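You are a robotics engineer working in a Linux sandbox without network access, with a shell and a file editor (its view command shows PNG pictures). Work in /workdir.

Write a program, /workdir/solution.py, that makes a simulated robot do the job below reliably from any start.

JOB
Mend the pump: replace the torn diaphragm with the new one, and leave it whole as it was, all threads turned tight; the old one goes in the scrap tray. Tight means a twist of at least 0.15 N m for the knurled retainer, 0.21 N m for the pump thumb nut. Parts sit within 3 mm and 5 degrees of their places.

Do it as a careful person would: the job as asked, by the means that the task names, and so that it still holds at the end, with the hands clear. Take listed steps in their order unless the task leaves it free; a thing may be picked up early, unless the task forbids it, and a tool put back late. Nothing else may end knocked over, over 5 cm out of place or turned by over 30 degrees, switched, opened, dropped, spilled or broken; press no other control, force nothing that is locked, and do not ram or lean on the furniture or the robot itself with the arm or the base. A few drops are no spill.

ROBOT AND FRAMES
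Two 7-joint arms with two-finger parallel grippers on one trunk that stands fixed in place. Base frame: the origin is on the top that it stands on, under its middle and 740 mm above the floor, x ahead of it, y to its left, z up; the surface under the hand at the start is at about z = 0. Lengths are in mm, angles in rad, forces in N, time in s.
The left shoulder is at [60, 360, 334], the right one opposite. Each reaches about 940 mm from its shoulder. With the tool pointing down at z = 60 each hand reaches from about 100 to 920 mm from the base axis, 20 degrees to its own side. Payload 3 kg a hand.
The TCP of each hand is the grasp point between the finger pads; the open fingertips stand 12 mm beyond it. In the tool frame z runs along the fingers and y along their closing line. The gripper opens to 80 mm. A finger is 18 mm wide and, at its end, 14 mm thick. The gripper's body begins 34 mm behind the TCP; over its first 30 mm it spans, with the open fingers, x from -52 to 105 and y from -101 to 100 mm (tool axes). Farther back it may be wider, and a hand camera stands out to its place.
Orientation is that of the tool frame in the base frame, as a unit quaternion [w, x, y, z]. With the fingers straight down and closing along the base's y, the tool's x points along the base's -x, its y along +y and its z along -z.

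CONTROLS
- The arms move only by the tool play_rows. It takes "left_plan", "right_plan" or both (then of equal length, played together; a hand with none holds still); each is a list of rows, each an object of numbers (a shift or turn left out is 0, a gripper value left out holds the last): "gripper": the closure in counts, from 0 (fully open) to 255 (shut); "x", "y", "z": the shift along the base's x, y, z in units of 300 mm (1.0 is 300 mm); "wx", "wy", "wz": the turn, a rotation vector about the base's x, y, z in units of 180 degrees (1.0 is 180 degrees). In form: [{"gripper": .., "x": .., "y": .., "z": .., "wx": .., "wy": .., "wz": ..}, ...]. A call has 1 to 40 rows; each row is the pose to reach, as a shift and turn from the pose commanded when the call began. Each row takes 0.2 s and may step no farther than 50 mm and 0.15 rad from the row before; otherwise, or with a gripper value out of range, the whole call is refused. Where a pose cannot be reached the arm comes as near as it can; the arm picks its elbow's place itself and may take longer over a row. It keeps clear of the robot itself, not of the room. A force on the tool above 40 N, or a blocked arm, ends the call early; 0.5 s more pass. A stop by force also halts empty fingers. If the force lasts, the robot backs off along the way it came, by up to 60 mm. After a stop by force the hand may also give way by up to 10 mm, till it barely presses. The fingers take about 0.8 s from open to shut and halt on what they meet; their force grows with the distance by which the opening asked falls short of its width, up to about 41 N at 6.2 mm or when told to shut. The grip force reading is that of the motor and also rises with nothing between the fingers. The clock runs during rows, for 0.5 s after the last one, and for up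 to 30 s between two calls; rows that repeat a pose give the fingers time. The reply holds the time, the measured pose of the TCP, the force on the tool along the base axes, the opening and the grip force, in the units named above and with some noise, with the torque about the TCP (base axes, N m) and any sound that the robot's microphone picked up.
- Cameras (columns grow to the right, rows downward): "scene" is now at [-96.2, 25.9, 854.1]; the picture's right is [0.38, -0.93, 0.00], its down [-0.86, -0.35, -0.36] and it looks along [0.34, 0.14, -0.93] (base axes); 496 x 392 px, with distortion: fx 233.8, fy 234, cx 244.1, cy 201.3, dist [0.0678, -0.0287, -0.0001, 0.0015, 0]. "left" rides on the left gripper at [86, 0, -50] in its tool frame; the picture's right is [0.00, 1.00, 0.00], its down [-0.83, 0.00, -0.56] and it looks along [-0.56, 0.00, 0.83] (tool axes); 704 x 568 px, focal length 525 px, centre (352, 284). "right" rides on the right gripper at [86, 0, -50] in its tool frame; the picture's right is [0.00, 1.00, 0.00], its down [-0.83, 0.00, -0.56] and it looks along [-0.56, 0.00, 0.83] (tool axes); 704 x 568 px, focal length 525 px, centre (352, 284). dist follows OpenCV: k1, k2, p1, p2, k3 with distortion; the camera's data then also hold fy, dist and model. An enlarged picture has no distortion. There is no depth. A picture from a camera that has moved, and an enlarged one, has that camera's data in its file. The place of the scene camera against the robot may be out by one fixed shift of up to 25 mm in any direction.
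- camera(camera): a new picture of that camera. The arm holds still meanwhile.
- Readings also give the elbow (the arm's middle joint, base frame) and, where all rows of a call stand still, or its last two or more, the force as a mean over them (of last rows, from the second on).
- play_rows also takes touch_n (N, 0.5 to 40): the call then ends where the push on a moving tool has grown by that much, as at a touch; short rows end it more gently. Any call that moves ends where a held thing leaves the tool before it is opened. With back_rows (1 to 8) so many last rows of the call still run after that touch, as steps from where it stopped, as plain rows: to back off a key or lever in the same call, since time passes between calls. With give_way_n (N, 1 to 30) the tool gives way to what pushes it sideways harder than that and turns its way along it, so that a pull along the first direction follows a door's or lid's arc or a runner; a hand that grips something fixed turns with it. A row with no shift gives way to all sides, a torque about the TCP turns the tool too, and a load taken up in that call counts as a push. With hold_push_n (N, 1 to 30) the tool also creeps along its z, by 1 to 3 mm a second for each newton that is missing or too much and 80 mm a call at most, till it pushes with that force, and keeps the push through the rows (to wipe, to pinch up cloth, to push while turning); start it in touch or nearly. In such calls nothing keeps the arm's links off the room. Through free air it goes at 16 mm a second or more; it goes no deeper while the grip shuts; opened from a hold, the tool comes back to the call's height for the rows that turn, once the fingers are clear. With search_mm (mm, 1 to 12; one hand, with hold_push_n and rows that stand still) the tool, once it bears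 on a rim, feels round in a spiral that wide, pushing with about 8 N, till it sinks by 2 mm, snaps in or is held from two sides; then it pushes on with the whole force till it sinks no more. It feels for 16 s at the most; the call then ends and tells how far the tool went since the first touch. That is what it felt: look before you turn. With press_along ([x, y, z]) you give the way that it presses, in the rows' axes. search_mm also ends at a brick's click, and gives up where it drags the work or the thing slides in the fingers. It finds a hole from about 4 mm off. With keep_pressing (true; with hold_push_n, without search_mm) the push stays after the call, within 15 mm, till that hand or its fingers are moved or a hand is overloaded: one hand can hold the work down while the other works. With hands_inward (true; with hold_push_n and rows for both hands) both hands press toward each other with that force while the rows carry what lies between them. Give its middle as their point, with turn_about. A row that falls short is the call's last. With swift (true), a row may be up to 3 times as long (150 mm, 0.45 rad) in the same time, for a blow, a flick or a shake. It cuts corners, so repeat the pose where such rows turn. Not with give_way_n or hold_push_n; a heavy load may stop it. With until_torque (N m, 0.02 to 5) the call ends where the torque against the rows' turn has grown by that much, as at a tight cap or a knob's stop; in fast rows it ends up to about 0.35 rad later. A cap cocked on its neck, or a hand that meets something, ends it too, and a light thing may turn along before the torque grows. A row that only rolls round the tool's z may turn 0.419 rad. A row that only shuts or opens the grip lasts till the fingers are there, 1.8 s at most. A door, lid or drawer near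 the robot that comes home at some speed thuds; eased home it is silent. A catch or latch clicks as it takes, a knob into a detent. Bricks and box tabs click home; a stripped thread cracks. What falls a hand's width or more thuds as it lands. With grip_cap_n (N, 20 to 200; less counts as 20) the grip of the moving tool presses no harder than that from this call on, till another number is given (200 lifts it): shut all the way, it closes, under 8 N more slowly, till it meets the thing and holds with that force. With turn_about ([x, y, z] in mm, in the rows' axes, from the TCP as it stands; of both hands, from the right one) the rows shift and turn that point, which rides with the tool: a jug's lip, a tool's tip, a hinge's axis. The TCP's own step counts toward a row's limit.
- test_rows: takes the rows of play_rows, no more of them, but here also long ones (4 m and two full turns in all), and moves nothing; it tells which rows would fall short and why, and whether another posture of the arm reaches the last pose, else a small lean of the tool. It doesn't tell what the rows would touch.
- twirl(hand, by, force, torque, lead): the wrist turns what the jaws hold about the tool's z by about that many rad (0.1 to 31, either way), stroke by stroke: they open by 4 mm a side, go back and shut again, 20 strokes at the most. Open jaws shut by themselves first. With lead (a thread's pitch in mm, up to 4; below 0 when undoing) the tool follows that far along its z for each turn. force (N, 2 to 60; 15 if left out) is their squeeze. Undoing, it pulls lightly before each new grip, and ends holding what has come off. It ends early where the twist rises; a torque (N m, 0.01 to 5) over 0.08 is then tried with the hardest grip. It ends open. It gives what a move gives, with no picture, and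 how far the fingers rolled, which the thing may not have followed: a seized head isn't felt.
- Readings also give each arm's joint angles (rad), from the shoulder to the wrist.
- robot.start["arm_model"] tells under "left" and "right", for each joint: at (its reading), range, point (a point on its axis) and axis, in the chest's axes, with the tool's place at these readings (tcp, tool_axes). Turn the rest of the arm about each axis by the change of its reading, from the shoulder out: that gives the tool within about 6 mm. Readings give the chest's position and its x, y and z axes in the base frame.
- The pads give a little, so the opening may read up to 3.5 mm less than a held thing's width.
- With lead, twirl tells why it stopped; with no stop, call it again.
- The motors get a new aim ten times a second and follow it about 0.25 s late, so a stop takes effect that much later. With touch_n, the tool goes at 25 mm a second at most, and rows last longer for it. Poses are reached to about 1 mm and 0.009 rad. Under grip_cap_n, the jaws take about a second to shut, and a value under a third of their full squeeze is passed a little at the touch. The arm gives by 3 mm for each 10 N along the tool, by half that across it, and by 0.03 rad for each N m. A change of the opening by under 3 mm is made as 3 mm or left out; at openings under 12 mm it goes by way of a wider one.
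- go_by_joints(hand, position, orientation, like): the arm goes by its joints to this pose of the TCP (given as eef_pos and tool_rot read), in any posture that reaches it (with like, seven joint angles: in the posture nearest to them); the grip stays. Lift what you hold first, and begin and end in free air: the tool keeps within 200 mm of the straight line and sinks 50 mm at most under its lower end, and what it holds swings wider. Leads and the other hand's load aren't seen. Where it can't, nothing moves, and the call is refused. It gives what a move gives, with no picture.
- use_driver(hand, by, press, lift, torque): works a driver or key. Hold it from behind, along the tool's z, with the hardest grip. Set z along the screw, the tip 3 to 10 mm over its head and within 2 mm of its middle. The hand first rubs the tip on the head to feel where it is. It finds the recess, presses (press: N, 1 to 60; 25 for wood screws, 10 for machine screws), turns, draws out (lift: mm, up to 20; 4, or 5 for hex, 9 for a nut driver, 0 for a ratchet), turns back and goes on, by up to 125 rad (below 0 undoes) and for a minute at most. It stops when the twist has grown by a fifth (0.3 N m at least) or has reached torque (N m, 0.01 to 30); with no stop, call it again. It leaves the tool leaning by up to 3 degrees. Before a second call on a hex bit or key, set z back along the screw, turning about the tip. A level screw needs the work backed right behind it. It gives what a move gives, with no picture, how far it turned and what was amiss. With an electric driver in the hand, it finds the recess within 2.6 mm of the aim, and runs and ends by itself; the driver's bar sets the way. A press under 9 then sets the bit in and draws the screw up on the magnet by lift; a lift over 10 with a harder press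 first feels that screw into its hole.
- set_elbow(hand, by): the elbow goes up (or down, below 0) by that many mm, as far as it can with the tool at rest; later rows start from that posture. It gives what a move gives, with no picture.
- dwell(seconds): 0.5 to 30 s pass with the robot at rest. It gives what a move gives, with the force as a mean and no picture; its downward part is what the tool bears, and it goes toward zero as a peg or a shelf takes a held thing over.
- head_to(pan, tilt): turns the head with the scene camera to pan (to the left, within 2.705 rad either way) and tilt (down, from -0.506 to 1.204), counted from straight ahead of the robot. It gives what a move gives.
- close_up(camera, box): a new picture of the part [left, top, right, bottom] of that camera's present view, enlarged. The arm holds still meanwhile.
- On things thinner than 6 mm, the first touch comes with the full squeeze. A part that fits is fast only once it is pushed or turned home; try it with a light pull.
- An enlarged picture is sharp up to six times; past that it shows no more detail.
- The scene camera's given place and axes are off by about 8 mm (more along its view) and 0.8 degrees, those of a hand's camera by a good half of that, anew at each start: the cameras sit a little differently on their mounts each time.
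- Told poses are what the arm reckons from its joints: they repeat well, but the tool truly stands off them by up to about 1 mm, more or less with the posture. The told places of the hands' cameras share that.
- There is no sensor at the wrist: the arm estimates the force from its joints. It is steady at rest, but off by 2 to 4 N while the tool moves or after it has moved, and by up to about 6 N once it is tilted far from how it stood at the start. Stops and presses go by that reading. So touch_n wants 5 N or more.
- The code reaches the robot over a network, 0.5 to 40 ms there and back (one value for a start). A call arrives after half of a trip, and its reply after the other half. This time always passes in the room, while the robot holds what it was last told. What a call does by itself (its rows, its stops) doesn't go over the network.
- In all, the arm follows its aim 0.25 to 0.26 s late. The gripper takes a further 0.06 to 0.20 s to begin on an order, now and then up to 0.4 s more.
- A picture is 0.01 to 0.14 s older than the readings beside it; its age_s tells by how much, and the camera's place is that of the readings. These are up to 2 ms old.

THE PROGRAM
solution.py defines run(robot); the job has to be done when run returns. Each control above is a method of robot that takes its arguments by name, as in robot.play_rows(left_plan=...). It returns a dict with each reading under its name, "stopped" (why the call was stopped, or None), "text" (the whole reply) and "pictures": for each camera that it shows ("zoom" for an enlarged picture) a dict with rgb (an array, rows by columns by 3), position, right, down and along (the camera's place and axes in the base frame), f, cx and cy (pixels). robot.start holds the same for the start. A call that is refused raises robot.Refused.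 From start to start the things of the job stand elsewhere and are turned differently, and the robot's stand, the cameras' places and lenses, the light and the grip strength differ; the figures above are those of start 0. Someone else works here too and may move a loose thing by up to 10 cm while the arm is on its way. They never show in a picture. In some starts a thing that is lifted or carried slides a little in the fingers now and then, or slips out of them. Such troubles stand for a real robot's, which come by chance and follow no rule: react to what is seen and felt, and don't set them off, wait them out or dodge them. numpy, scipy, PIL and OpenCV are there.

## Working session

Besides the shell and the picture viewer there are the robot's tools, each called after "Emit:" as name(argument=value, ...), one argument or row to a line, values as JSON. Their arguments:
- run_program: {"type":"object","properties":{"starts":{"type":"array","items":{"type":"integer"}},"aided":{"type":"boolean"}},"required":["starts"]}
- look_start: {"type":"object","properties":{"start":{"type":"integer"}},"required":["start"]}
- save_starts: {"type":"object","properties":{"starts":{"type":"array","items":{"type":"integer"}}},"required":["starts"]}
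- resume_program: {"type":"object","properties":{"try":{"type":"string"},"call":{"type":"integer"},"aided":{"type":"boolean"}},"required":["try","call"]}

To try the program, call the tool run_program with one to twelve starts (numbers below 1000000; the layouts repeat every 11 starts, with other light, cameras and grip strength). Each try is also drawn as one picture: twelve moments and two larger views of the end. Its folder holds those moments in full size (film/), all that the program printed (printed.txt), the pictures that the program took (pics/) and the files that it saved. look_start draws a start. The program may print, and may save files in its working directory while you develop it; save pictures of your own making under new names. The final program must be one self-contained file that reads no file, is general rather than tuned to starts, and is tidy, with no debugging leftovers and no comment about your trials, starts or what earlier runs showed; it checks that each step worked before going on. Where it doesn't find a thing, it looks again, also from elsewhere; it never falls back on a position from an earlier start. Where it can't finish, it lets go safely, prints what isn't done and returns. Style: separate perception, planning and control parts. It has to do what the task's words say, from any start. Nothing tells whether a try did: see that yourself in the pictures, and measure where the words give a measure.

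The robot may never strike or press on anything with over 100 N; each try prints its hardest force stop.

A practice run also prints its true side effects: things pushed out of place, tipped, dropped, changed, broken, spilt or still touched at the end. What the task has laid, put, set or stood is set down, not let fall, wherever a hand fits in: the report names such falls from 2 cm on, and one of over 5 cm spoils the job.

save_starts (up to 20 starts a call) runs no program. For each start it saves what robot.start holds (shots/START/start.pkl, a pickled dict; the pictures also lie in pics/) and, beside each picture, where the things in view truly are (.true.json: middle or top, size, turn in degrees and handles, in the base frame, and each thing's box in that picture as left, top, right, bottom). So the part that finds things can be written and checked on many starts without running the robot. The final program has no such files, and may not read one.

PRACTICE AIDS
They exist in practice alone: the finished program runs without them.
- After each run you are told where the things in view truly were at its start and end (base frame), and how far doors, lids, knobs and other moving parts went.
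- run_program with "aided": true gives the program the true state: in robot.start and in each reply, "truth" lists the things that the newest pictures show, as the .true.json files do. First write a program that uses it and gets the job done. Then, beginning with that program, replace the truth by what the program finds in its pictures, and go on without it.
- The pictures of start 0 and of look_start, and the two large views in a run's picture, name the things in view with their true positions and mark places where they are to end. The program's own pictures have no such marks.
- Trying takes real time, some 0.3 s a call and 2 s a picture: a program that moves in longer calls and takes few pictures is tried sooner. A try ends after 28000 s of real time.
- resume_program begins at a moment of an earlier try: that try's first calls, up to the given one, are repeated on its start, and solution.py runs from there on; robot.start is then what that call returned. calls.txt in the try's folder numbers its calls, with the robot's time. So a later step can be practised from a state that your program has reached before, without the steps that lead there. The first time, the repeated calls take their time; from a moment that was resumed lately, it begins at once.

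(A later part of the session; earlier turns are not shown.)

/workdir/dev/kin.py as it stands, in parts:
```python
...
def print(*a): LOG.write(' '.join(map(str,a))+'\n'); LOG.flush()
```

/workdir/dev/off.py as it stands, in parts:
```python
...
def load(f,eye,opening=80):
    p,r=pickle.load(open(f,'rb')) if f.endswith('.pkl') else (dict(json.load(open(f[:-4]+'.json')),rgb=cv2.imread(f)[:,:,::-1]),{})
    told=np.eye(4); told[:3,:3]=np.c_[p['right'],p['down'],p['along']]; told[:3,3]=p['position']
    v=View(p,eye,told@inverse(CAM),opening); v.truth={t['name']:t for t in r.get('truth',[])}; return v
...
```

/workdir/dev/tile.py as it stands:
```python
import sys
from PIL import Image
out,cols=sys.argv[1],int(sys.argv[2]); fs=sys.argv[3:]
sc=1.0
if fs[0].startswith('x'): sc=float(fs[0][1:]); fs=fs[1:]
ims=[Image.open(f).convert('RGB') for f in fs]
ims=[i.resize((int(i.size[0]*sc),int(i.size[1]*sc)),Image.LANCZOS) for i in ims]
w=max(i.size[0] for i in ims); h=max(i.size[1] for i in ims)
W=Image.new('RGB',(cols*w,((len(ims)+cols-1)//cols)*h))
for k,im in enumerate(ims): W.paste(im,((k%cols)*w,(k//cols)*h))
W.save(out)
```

View /tmp/a.png

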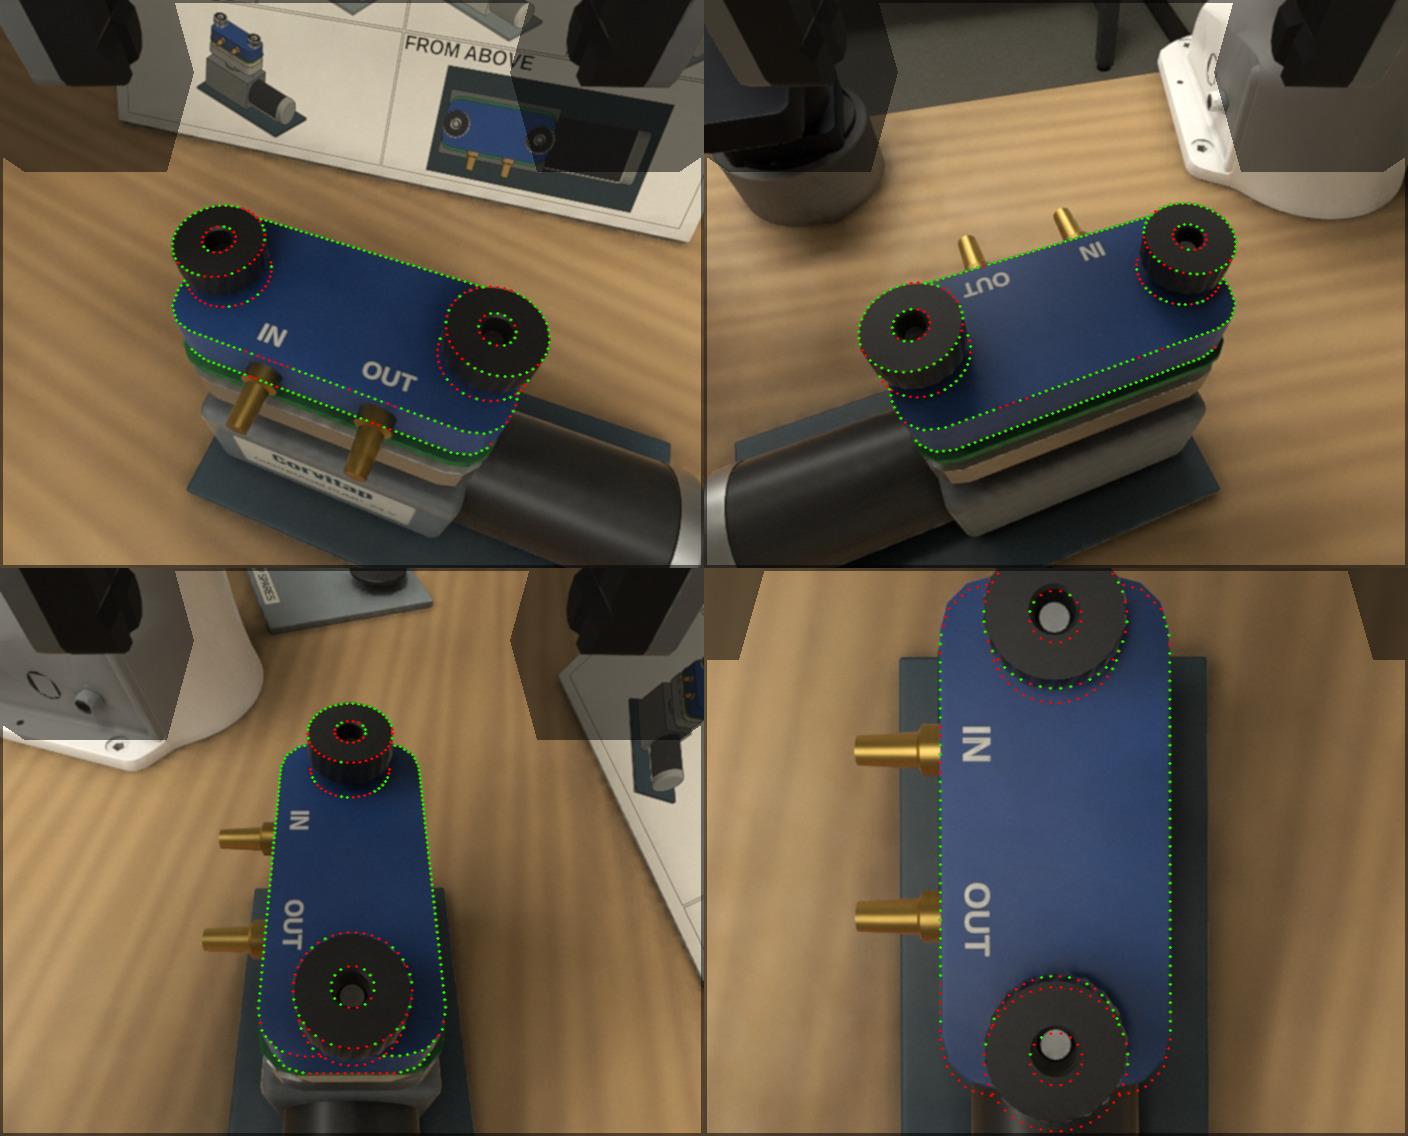

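```bash
cd /workdir && python3 dev/tile.py /tmp/b.png 3 x0.9 runs/012_start8/nut0_up.png runs/012_start8/park330_-190.png runs/012_start8/park450_-130.png runs/012_start8/head_up.png runs/012_start8/head_h.png runs/012_start8/gasket_h.png; python3 dev/tile.py /tmp/c.png 3 x0.9 runs/013_start8/side0.png runs/013_start8/side1.png runs/013_start8/bare_h.png runs/013_start8/valve_h.png runs/013_start8/chamber_h.png runs/013_start8/park540_-130.png
```

```text
(no output)
```

View /tmp/b.png

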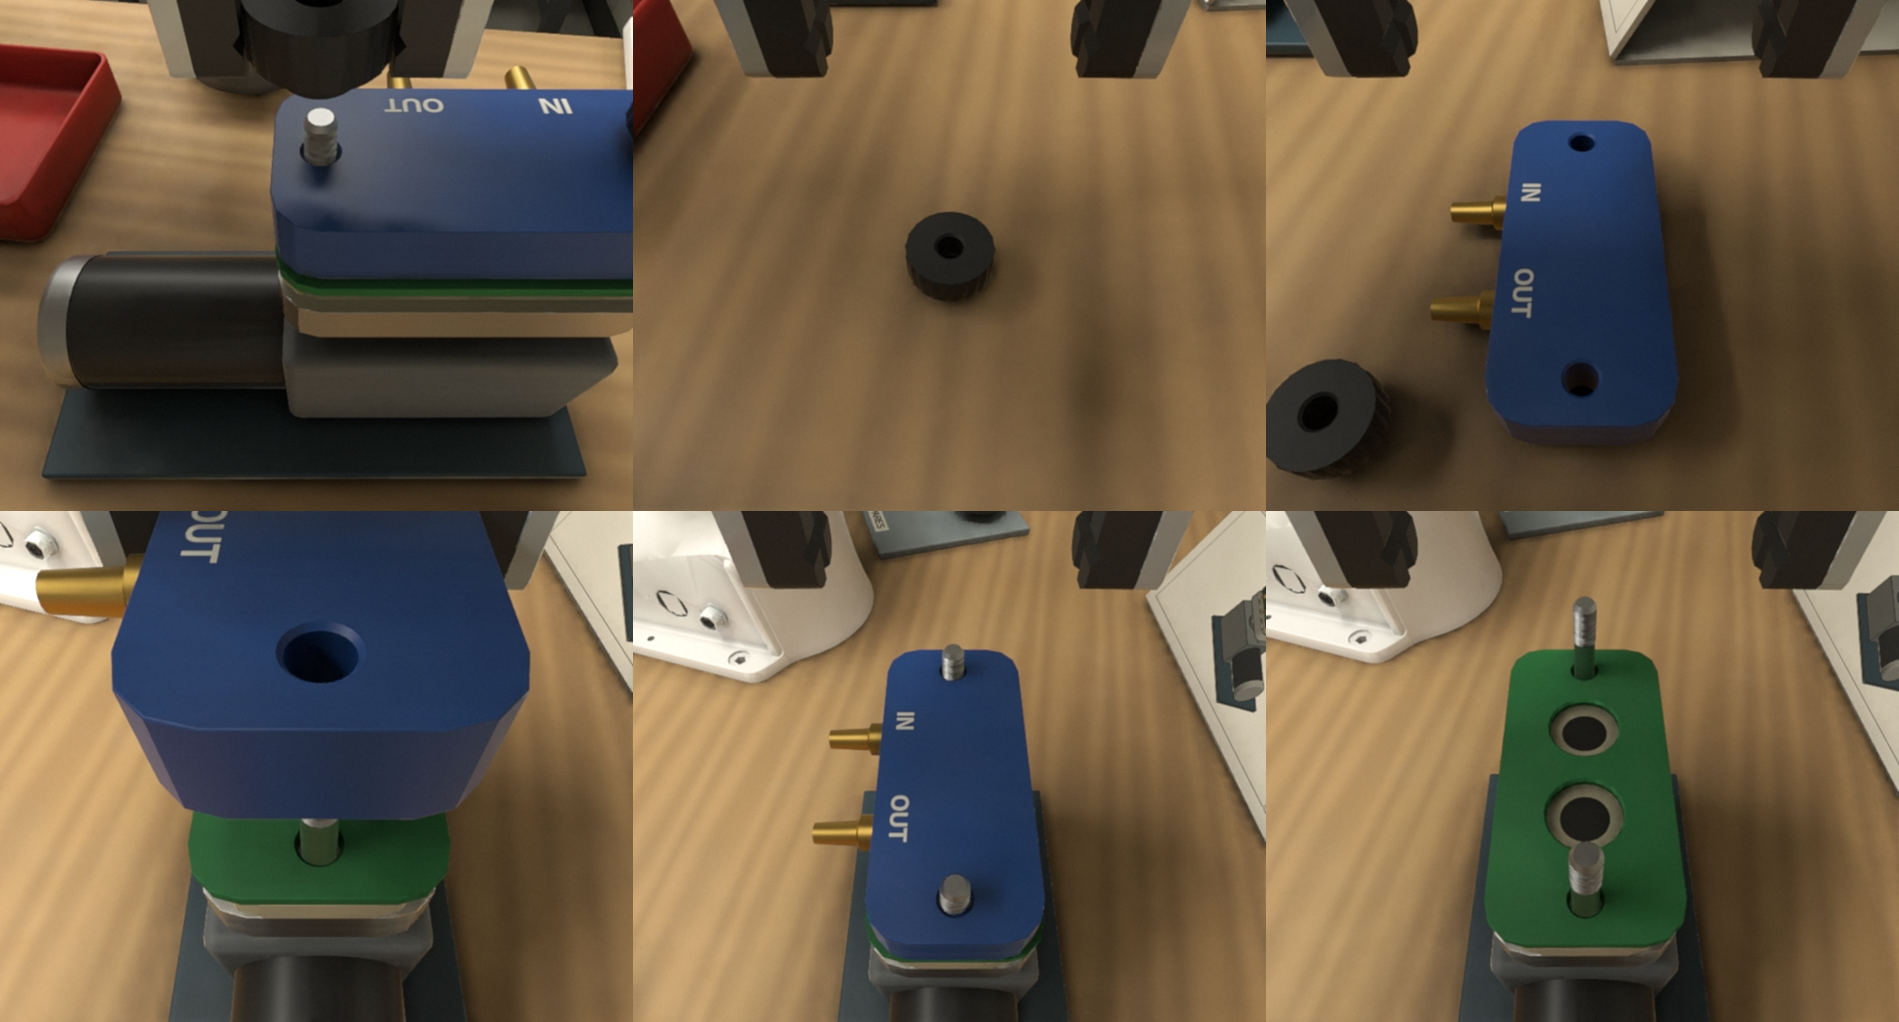

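View /tmp/c.png

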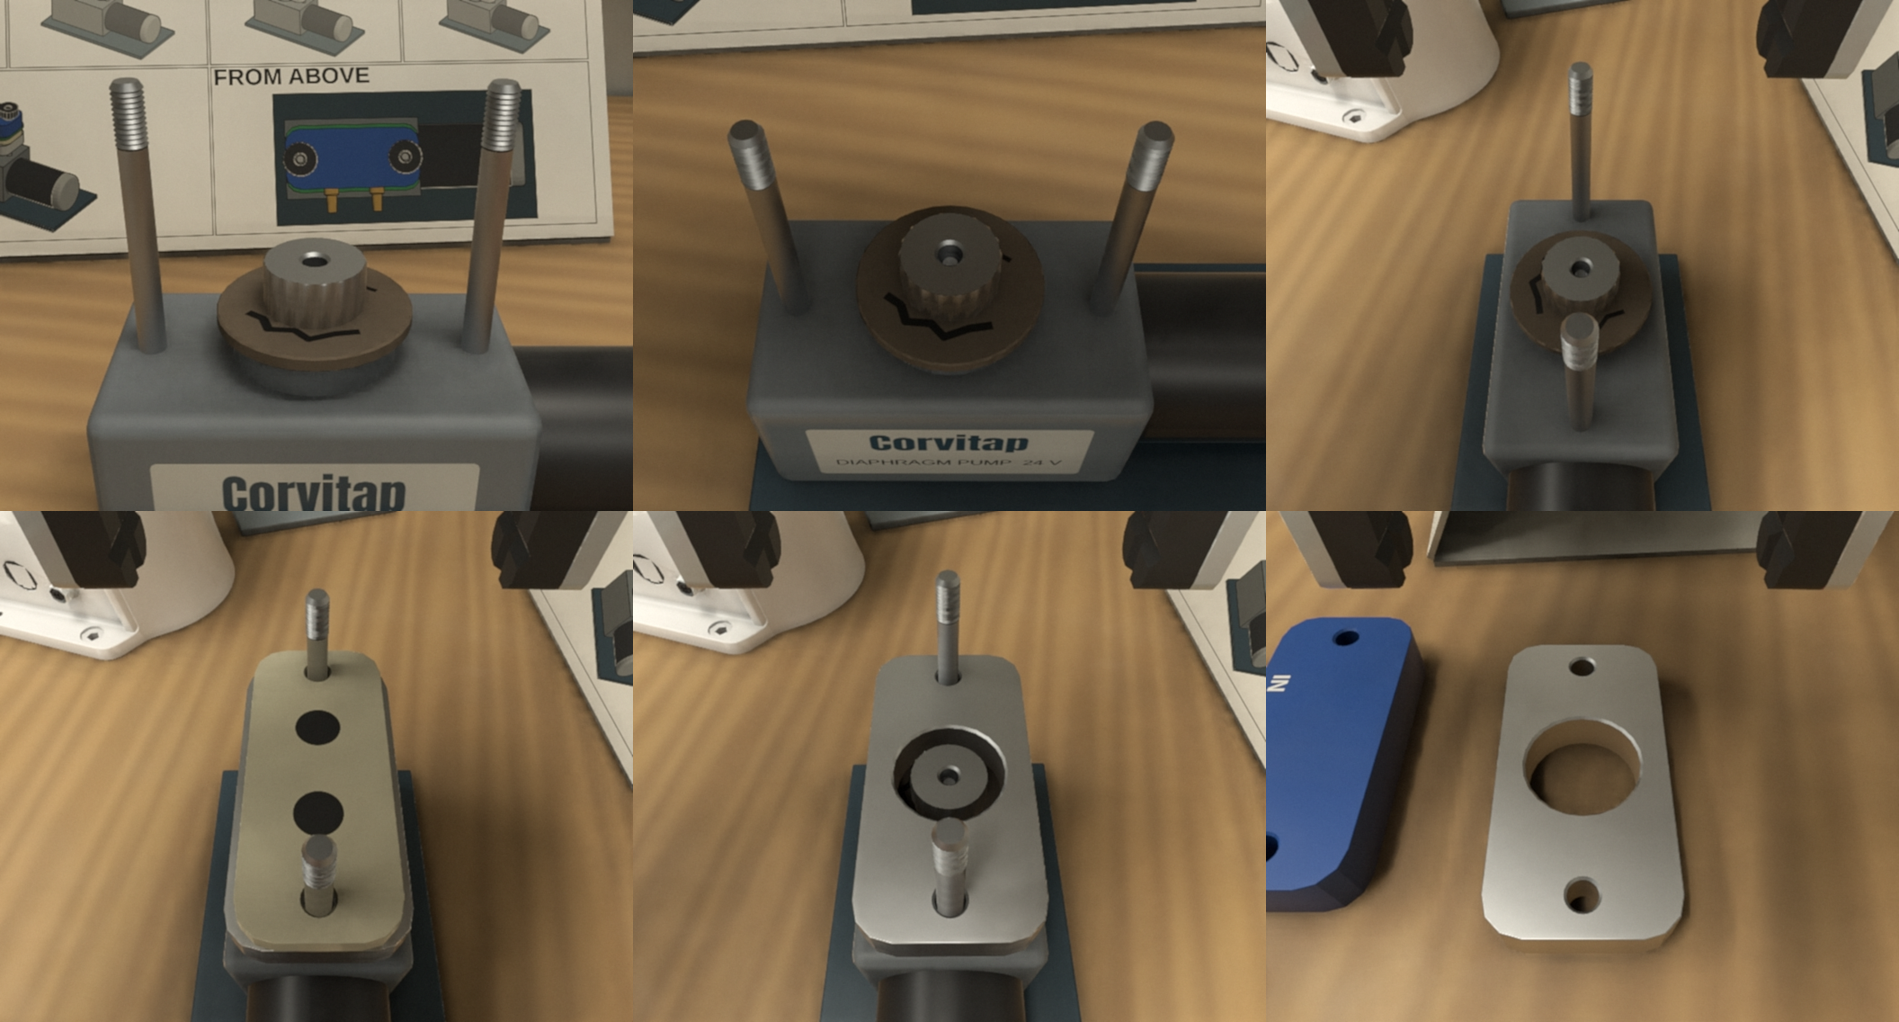

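```bash
cd /workdir && python3 - <<'E'
import pickle
for f in ('012_start8/cal0','013_start8/park540_-130','013_start8/bare_h','014_start8/seat','012_start8/park450_-130'):
    p,r=pickle.load(open('runs/%s.pkl'%f,'rb')); print(f,p['right'].tolist(),p['position'].tolist())
    for t in r['truth']: print('  ',{k:v for k,v in t.items() if k not in('box','boxes')})
E
python3 dev/tile.py /tmp/b.png 3 x0.9 runs/014_start8/ret_up.png runs/014_start8/torn_h.png runs/014_start8/torn_up.png runs/014_start8/seat.png runs/014_start8/park300_-20.png runs/013_start8/gasket_up.png
```

```text
012_start8/cal0 [-0.472, 0.8816, -0.0007] [153.0, 83.6, 280.3]
   {'name': 'pump body', 'centre': [235.0, 79.0, 71.0], 'size': [220.0, 110.0, 142.0], 'yaw': -83.0, 'tilt': 0, 'foot_top_z': [0.0, 142.0]}
   {'name': 'new diaphragm', 'centre': [208.0, 511.0, 22.0], 'size': [52.0, 52.0, 4.0], 'yaw': -66.0, 'tilt': 0, 'foot_top_z': [20.0, 24.0]}
   {'name': 'chamber plate', 'centre': [229.0, 124.0, 90.0], 'size': [112.0, 56.0, 16.0], 'yaw': -83.0, 'tilt': 0, 'foot_top_z': [82.0, 98.0]}
   {'name': 'valve plate', 'centre': [229.0, 124.0, 102.0], 'size': [112.0, 48.0, 9.0], 'yaw': -83.0, 'tilt': 0, 'foot_top_z': [98.0, 107.0]}
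   {'name': 'head gasket', 'centre': [229.0, 124.0, 109.0], 'size': [112.0, 56.0, 4.0], 'yaw': -83.0, 'tilt': 0, 'foot_top_z': [107.0, 111.0]}
   {'name': 'pump head', 'centre': [219.0, 122.0, 121.0], 'size': [112.0, 70.0, 20.0], 'yaw': -83.0, 'tilt': 0, 'foot_top_z': [111.0, 131.0]}
   {'name': 'pump thumb nut', 'centre': [224.0, 167.0, 139.0], 'size': [29.0, 29.0, 17.0], 'yaw': -83.0, 'tilt': 0, 'foot_top_z': [131.0, 148.0]}
   {'name': 'pump thumb nut', 'centre': [235.0, 80.0, 139.0], 'size': [29.0, 29.0, 17.0], 'yaw': -83.0, 'tilt': 0, 'foot_top_z': [131.0, 148.0]}
   {'name': 'pump leaflet', 'centre': [498.0, 214.0, 133.0], 'size': [420.0, 193.0, 265.0], 'yaw': -78.0, 'tilt': 0, 'foot_top_z': [0.0, 265.0]}
   {'name': 'scrap tray', 'centre': [127.0, -140.0, 18.0], 'size': [130.0, 130.0, 35.0], 'yaw': -90.0, 'tilt': 0, 'foot_top_z': [0.0, 35.0]}
   {'name': 'red hose plug', 'centre': [316.0, 692.0, 15.0], 'size': [13.0, 13.0, 42.0], 'yaw': 0.0, 'tilt': 90, 'foot_top_z': [8.0, 21.0]}
   {'name': 'red hose plug', 'centre': [354.0, 692.0, 15.0], 'size': [13.0, 13.0, 42.0], 'yaw': -180.0, 'tilt': 90, 'foot_top_z': [8.0, 21.0]}
   {'name': 'yellow hose plug', 'centre': [282.0, 692.0, 15.0], 'size': [13.0, 13.0, 42.0], 'yaw': -178.0, 'tilt': 90, 'foot_top_z': [8.0, 21.0]}
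   {'name': 'blue hose plug', 'centre': [388.0, 692.0, 15.0], 'size': [13.0, 13.0, 42.0], 'yaw': -177.0, 'tilt': 90, 'foot_top_z': [8.0, 21.0]}
   {'name': 'yellow hose plug', 'centre': [244.0, 692.0, 15.0], 'size': [13.0, 13.0, 42.0], 'yaw': -179.0, 'tilt': 90, 'foot_top_z': [8.0, 21.0]}
   {'name': 'blue hose plug', 'centre': [426.0, 692.0, 15.0], 'size': [13.0, 13.0, 42.0], 'yaw': -179.0, 'tilt': 90, 'foot_top_z': [8.0, 21.0]}
013_start8/park540_-130 [-0.992, -0.1262, 0.0023] [550.9, -215.0, 148.3]
   {'name': 'pump body', 'centre': [235.0, 78.0, 71.0], 'size': [220.0, 110.0, 142.0], 'yaw': -83.0, 'tilt': 0, 'foot_top_z': [0.0, 142.0]}
   {'name': 'new diaphragm', 'centre': [208.0, 511.0, 22.0], 'size': [52.0, 52.0, 4.0], 'yaw': -66.0, 'tilt': 0, 'foot_top_z': [20.0, 24.0]}
   {'name': 'chamber plate', 'centre': [540.0, -131.0, 8.0], 'size': [112.0, 56.0, 16.0], 'yaw': -83.0, 'tilt': 0, 'foot_top_z': [0.0, 16.0]}
   {'name': 'valve plate', 'centre': [271.0, -110.0, 5.0], 'size': [112.0, 48.0, 9.0], 'yaw': -83.0, 'tilt': 0, 'foot_top_z': [0.0, 9.0]}
   {'name': 'head gasket', 'centre': [351.0, -100.0, 2.0], 'size': [112.0, 56.0, 4.0], 'yaw': -83.0, 'tilt': 0, 'foot_top_z': [0.0, 4.0]}
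   {'name': 'pump head', 'centre': [439.0, -132.0, 10.0], 'size': [112.0, 70.0, 20.0], 'yaw': -83.0, 'tilt': 0, 'foot_top_z': [0.0, 20.0]}
   {'name': 'knurled retainer', 'centre': [229.0, 123.0, 88.0], 'size': [27.0, 27.0, 13.0], 'yaw': -83.0, 'tilt': 0, 'foot_top_z': [82.0, 95.0]}
   {'name': 'pump thumb nut', 'centre': [389.0, -190.0, 9.0], 'size': [29.0, 29.0, 17.0], 'yaw': -170.0, 'tilt': 0, 'foot_top_z': [0.0, 17.0]}
   {'name': 'pump thumb nut', 'centre': [330.0, -192.0, 9.0], 'size': [29.0, 29.0, 17.0], 'yaw': -5.0, 'tilt': 0, 'foot_top_z': [0.0, 17.0]}
   {'name': 'torn diaphragm', 'centre': [229.0, 123.0, 80.0], 'size': [52.0, 52.0, 4.0], 'yaw': -83.0, 'tilt': 0, 'foot_top_z': [78.0, 82.0]}
   {'name': 'pump leaflet', 'centre': [498.0, 214.0, 133.0], 'size': [420.0, 193.0, 265.0], 'yaw': -78.0, 'tilt': 0, 'foot_top_z': [0.0, 265.0]}
   {'name': 'red hose plug', 'centre': [316.0, 692.0, 15.0], 'size': [13.0, 13.0, 42.0], 'yaw': 0.0, 'tilt': 90, 'foot_top_z': [8.0, 21.0]}
   {'name': 'red hose plug', 'centre': [354.0, 692.0, 15.0], 'size': [13.0, 13.0, 42.0], 'yaw': -180.0, 'tilt': 90, 'foot_top_z': [8.0, 21.0]}
   {'name': 'yellow hose plug', 'centre': [282.0, 692.0, 15.0], 'size': [13.0, 13.0, 42.0], 'yaw': -178.0, 'tilt': 90, 'foot_top_z': [8.0, 21.0]}
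   {'name': 'blue hose plug', 'centre': [388.0, 692.0, 15.0], 'size': [13.0, 13.0, 42.0], 'yaw': -177.0, 'tilt': 90, 'foot_top_z': [8.0, 21.0]}
   {'name': 'yellow hose plug', 'centre': [244.0, 692.0, 15.0], 'size': [13.0, 13.0, 42.0], 'yaw': -179.0, 'tilt': 90, 'foot_top_z': [8.0, 21.0]}
013_start8/bare_h [-0.992, -0.1263, 0.0023] [239.9, 39.2, 236.0]
   {'name': 'pump body', 'centre': [235.0, 78.0, 71.0], 'size': [220.0, 110.0, 142.0], 'yaw': -83.0, 'tilt': 0, 'foot_top_z': [0.0, 142.0]}
   {'name': 'new diaphragm', 'centre': [208.0, 511.0, 22.0], 'size': [52.0, 52.0, 4.0], 'yaw': -66.0, 'tilt': 0, 'foot_top_z': [20.0, 24.0]}
   {'name': 'chamber plate', 'centre': [540.0, -131.0, 8.0], 'size': [112.0, 56.0, 16.0], 'yaw': -83.0, 'tilt': 0, 'foot_top_z': [0.0, 16.0]}
   {'name': 'valve plate', 'centre': [271.0, -110.0, 5.0], 'size': [112.0, 48.0, 9.0], 'yaw': -83.0, 'tilt': 0, 'foot_top_z': [0.0, 9.0]}
   {'name': 'head gasket', 'centre': [351.0, -100.0, 2.0], 'size': [112.0, 56.0, 4.0], 'yaw': -83.0, 'tilt': 0, 'foot_top_z': [0.0, 4.0]}
   {'name': 'pump head', 'centre': [439.0, -132.0, 10.0], 'size': [112.0, 70.0, 20.0], 'yaw': -83.0, 'tilt': 0, 'foot_top_z': [0.0, 20.0]}
   {'name': 'knurled retainer', 'centre': [229.0, 123.0, 88.0], 'size': [27.0, 27.0, 13.0], 'yaw': -83.0, 'tilt': 0, 'foot_top_z': [82.0, 95.0]}
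   {'name': 'pump thumb nut', 'centre': [389.0, -190.0, 9.0], 'size': [29.0, 29.0, 17.0], 'yaw': -170.0, 'tilt': 0, 'foot_top_z': [0.0, 17.0]}
   {'name': 'pump thumb nut', 'centre': [330.0, -192.0, 9.0], 'size': [29.0, 29.0, 17.0], 'yaw': -5.0, 'tilt': 0, 'foot_top_z': [0.0, 17.0]}
   {'name': 'torn diaphragm', 'centre': [229.0, 123.0, 80.0], 'size': [52.0, 52.0, 4.0], 'yaw': -83.0, 'tilt': 0, 'foot_top_z': [78.0, 82.0]}
   {'name': 'pump leaflet', 'centre': [498.0, 214.0, 133.0], 'size': [420.0, 193.0, 265.0], 'yaw': -78.0, 'tilt': 0, 'foot_top_z': [0.0, 265.0]}
   {'name': 'scrap tray', 'centre': [127.0, -140.0, 18.0], 'size': [130.0, 130.0, 35.0], 'yaw': -90.0, 'tilt': 0, 'foot_top_z': [0.0, 35.0]}
   {'name': 'red hose plug', 'centre': [316.0, 692.0, 15.0], 'size': [13.0, 13.0, 42.0], 'yaw': 0.0, 'tilt': 90, 'foot_top_z': [8.0, 21.0]}
   {'name': 'red hose plug', 'centre': [354.0, 692.0, 15.0], 'size': [13.0, 13.0, 42.0], 'yaw': -180.0, 'tilt': 90, 'foot_top_z': [8.0, 21.0]}
   {'name': 'yellow hose plug', 'centre': [282.0, 692.0, 15.0], 'size': [13.0, 13.0, 42.0], 'yaw': -178.0, 'tilt': 90, 'foot_top_z': [8.0, 21.0]}
   {'name': 'blue hose plug', 'centre': [388.0, 692.0, 15.0], 'size': [13.0, 13.0, 42.0], 'yaw': -177.0, 'tilt': 90, 'foot_top_z': [8.0, 21.0]}
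014_start8/seat [-0.7117, -0.7024, 0.0119] [291.6, 63.0, 238.4]
   {'name': 'pump body', 'centre': [231.0, 78.0, 71.0], 'size': [220.0, 110.0, 142.0], 'yaw': -86.0, 'tilt': 0, 'foot_top_z': [0.0, 142.0]}
   {'name': 'new diaphragm', 'centre': [208.0, 511.0, 22.0], 'size': [52.0, 52.0, 4.0], 'yaw': -66.0, 'tilt': 0, 'foot_top_z': [20.0, 24.0]}
   {'name': 'chamber plate', 'centre': [540.0, -131.0, 8.0], 'size': [112.0, 56.0, 16.0], 'yaw': -83.0, 'tilt': 0, 'foot_top_z': [0.0, 16.0]}
   {'name': 'valve plate', 'centre': [271.0, -110.0, 5.0], 'size': [112.0, 48.0, 9.0], 'yaw': -83.0, 'tilt': 0, 'foot_top_z': [0.0, 9.0]}
   {'name': 'head gasket', 'centre': [351.0, -100.0, 2.0], 'size': [112.0, 56.0, 4.0], 'yaw': -83.0, 'tilt': 0, 'foot_top_z': [0.0, 4.0]}
   {'name': 'torn diaphragm', 'centre': [230.0, 124.0, 182.0], 'size': [52.0, 52.0, 4.0], 'yaw': -85.0, 'tilt': 2, 'foot_top_z': [179.0, 185.0]}
   {'name': 'pump scrap', 'top': [127.0, -140.0, 4.0], 'size': [124.0, 124.0], 'yaw': -90.0}
   {'name': 'pump leaflet', 'centre': [498.0, 214.0, 133.0], 'size': [420.0, 193.0, 265.0], 'yaw': -78.0, 'tilt': 0, 'foot_top_z': [0.0, 265.0]}
   {'name': 'scrap tray', 'centre': [127.0, -140.0, 18.0], 'size': [130.0, 130.0, 35.0], 'yaw': -90.0, 'tilt': 0, 'foot_top_z': [0.0, 35.0]}
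   {'name': 'red hose plug', 'centre': [316.0, 692.0, 15.0], 'size': [13.0, 13.0, 42.0], 'yaw': 0.0, 'tilt': 90, 'foot_top_z': [8.0, 21.0]}
   {'name': 'red hose plug', 'centre': [354.0, 692.0, 15.0], 'size': [13.0, 13.0, 42.0], 'yaw': -180.0, 'tilt': 90, 'foot_top_z': [8.0, 21.0]}
   {'name': 'yellow hose plug', 'centre': [282.0, 692.0, 15.0], 'size': [13.0, 13.0, 42.0], 'yaw': -178.0, 'tilt': 90, 'foot_top_z': [8.0, 21.0]}
   {'name': 'blue hose plug', 'centre': [388.0, 692.0, 15.0], 'size': [13.0, 13.0, 42.0], 'yaw': -177.0, 'tilt': 90, 'foot_top_z': [8.0, 21.0]}
   {'name': 'yellow hose plug', 'centre': [244.0, 692.0, 15.0], 'size': [13.0, 13.0, 42.0], 'yaw': -179.0, 'tilt': 90, 'foot_top_z': [8.0, 21.0]}
   {'name': 'blue hose plug', 'centre': [426.0, 692.0, 15.0], 'size': [13.0, 13.0, 42.0], 'yaw': -179.0, 'tilt': 90, 'foot_top_z': [8.0, 21.0]}
   {'name': 'green hose plug', 'centre': [460.0, 692.0, 15.0], 'size': [13.0, 13.0, 42.0], 'yaw': -179.0, 'tilt': 90, 'foot_top_z': [8.0, 21.0]}
012_start8/park450_-130 [-0.992, -0.1265, -0.0014] [459.4, -214.7, 143.1]
   {'name': 'pump body', 'centre': [235.0, 78.0, 71.0], 'size': [220.0, 110.0, 142.0], 'yaw': -83.0, 'tilt': 0, 'foot_top_z': [0.0, 142.0]}
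   {'name': 'new diaphragm', 'centre': [208.0, 511.0, 22.0], 'size': [52.0, 52.0, 4.0], 'yaw': -66.0, 'tilt': 0, 'foot_top_z': [20.0, 24.0]}
   {'name': 'chamber plate', 'centre': [229.0, 123.0, 90.0], 'size': [112.0, 56.0, 16.0], 'yaw': -83.0, 'tilt': 0, 'foot_top_z': [82.0, 98.0]}
   {'name': 'valve plate', 'centre': [229.0, 123.0, 103.0], 'size': [112.0, 48.0, 9.0], 'yaw': -83.0, 'tilt': 0, 'foot_top_z': [98.0, 107.0]}
   {'name': 'head gasket', 'centre': [229.0, 123.0, 109.0], 'size': [112.0, 56.0, 4.0], 'yaw': -83.0, 'tilt': 0, 'foot_top_z': [107.0, 111.0]}
   {'name': 'pump head', 'centre': [439.0, -132.0, 10.0], 'size': [112.0, 70.0, 20.0], 'yaw': -83.0, 'tilt': 0, 'foot_top_z': [0.0, 20.0]}
   {'name': 'pump thumb nut', 'centre': [389.0, -190.0, 9.0], 'size': [29.0, 29.0, 17.0], 'yaw': -170.0, 'tilt': 0, 'foot_top_z': [0.0, 17.0]}
   {'name': 'pump thumb nut', 'centre': [330.0, -192.0, 9.0], 'size': [29.0, 29.0, 17.0], 'yaw': -5.0, 'tilt': 0, 'foot_top_z': [0.0, 17.0]}
   {'name': 'scrap tray', 'centre': [127.0, -140.0, 18.0], 'size': [130.0, 130.0, 35.0], 'yaw': -90.0, 'tilt': 0, 'foot_top_z': [0.0, 35.0]}
   {'name': 'pump leaflet', 'centre': [498.0, 214.0, 133.0], 'size': [420.0, 193.0, 265.0], 'yaw': -78.0, 'tilt': 0, 'foot_top_z': [0.0, 265.0]}
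   {'name': 'red hose plug', 'centre': [316.0, 692.0, 15.0], 'size': [13.0, 13.0, 42.0], 'yaw': 0.0, 'tilt': 90, 'foot_top_z': [8.0, 21.0]}
   {'name': 'red hose plug', 'centre': [354.0, 692.0, 15.0], 'size': [13.0, 13.0, 42.0], 'yaw': -180.0, 'tilt': 90, 'foot_top_z': [8.0, 21.0]}
   {'name': 'yellow hose plug', 'centre': [282.0, 692.0, 15.0], 'size': [13.0, 13.0, 42.0], 'yaw': -178.0, 'tilt': 90, 'foot_top_z': [8.0, 21.0]}
   {'name': 'blue hose plug', 'centre': [388.0, 692.0, 15.0], 'size': [13.0, 13.0, 42.0], 'yaw': -177.0, 'tilt': 90, 'foot_top_z': [8.0, 21.0]}
   {'name': 'yellow hose plug', 'centre': [244.0, 692.0, 15.0], 'size': [13.0, 13.0, 42.0], 'yaw': -179.0, 'tilt': 90, 'foot_top_z': [8.0, 21.0]}
   {'name': 'blue hose plug', 'centre': [426.0, 692.0, 15.0], 'size': [13.0, 13.0, 42.0], 'yaw': -179.0, 'tilt': 90, 'foot_top_z': [8.0, 21.0]}
```

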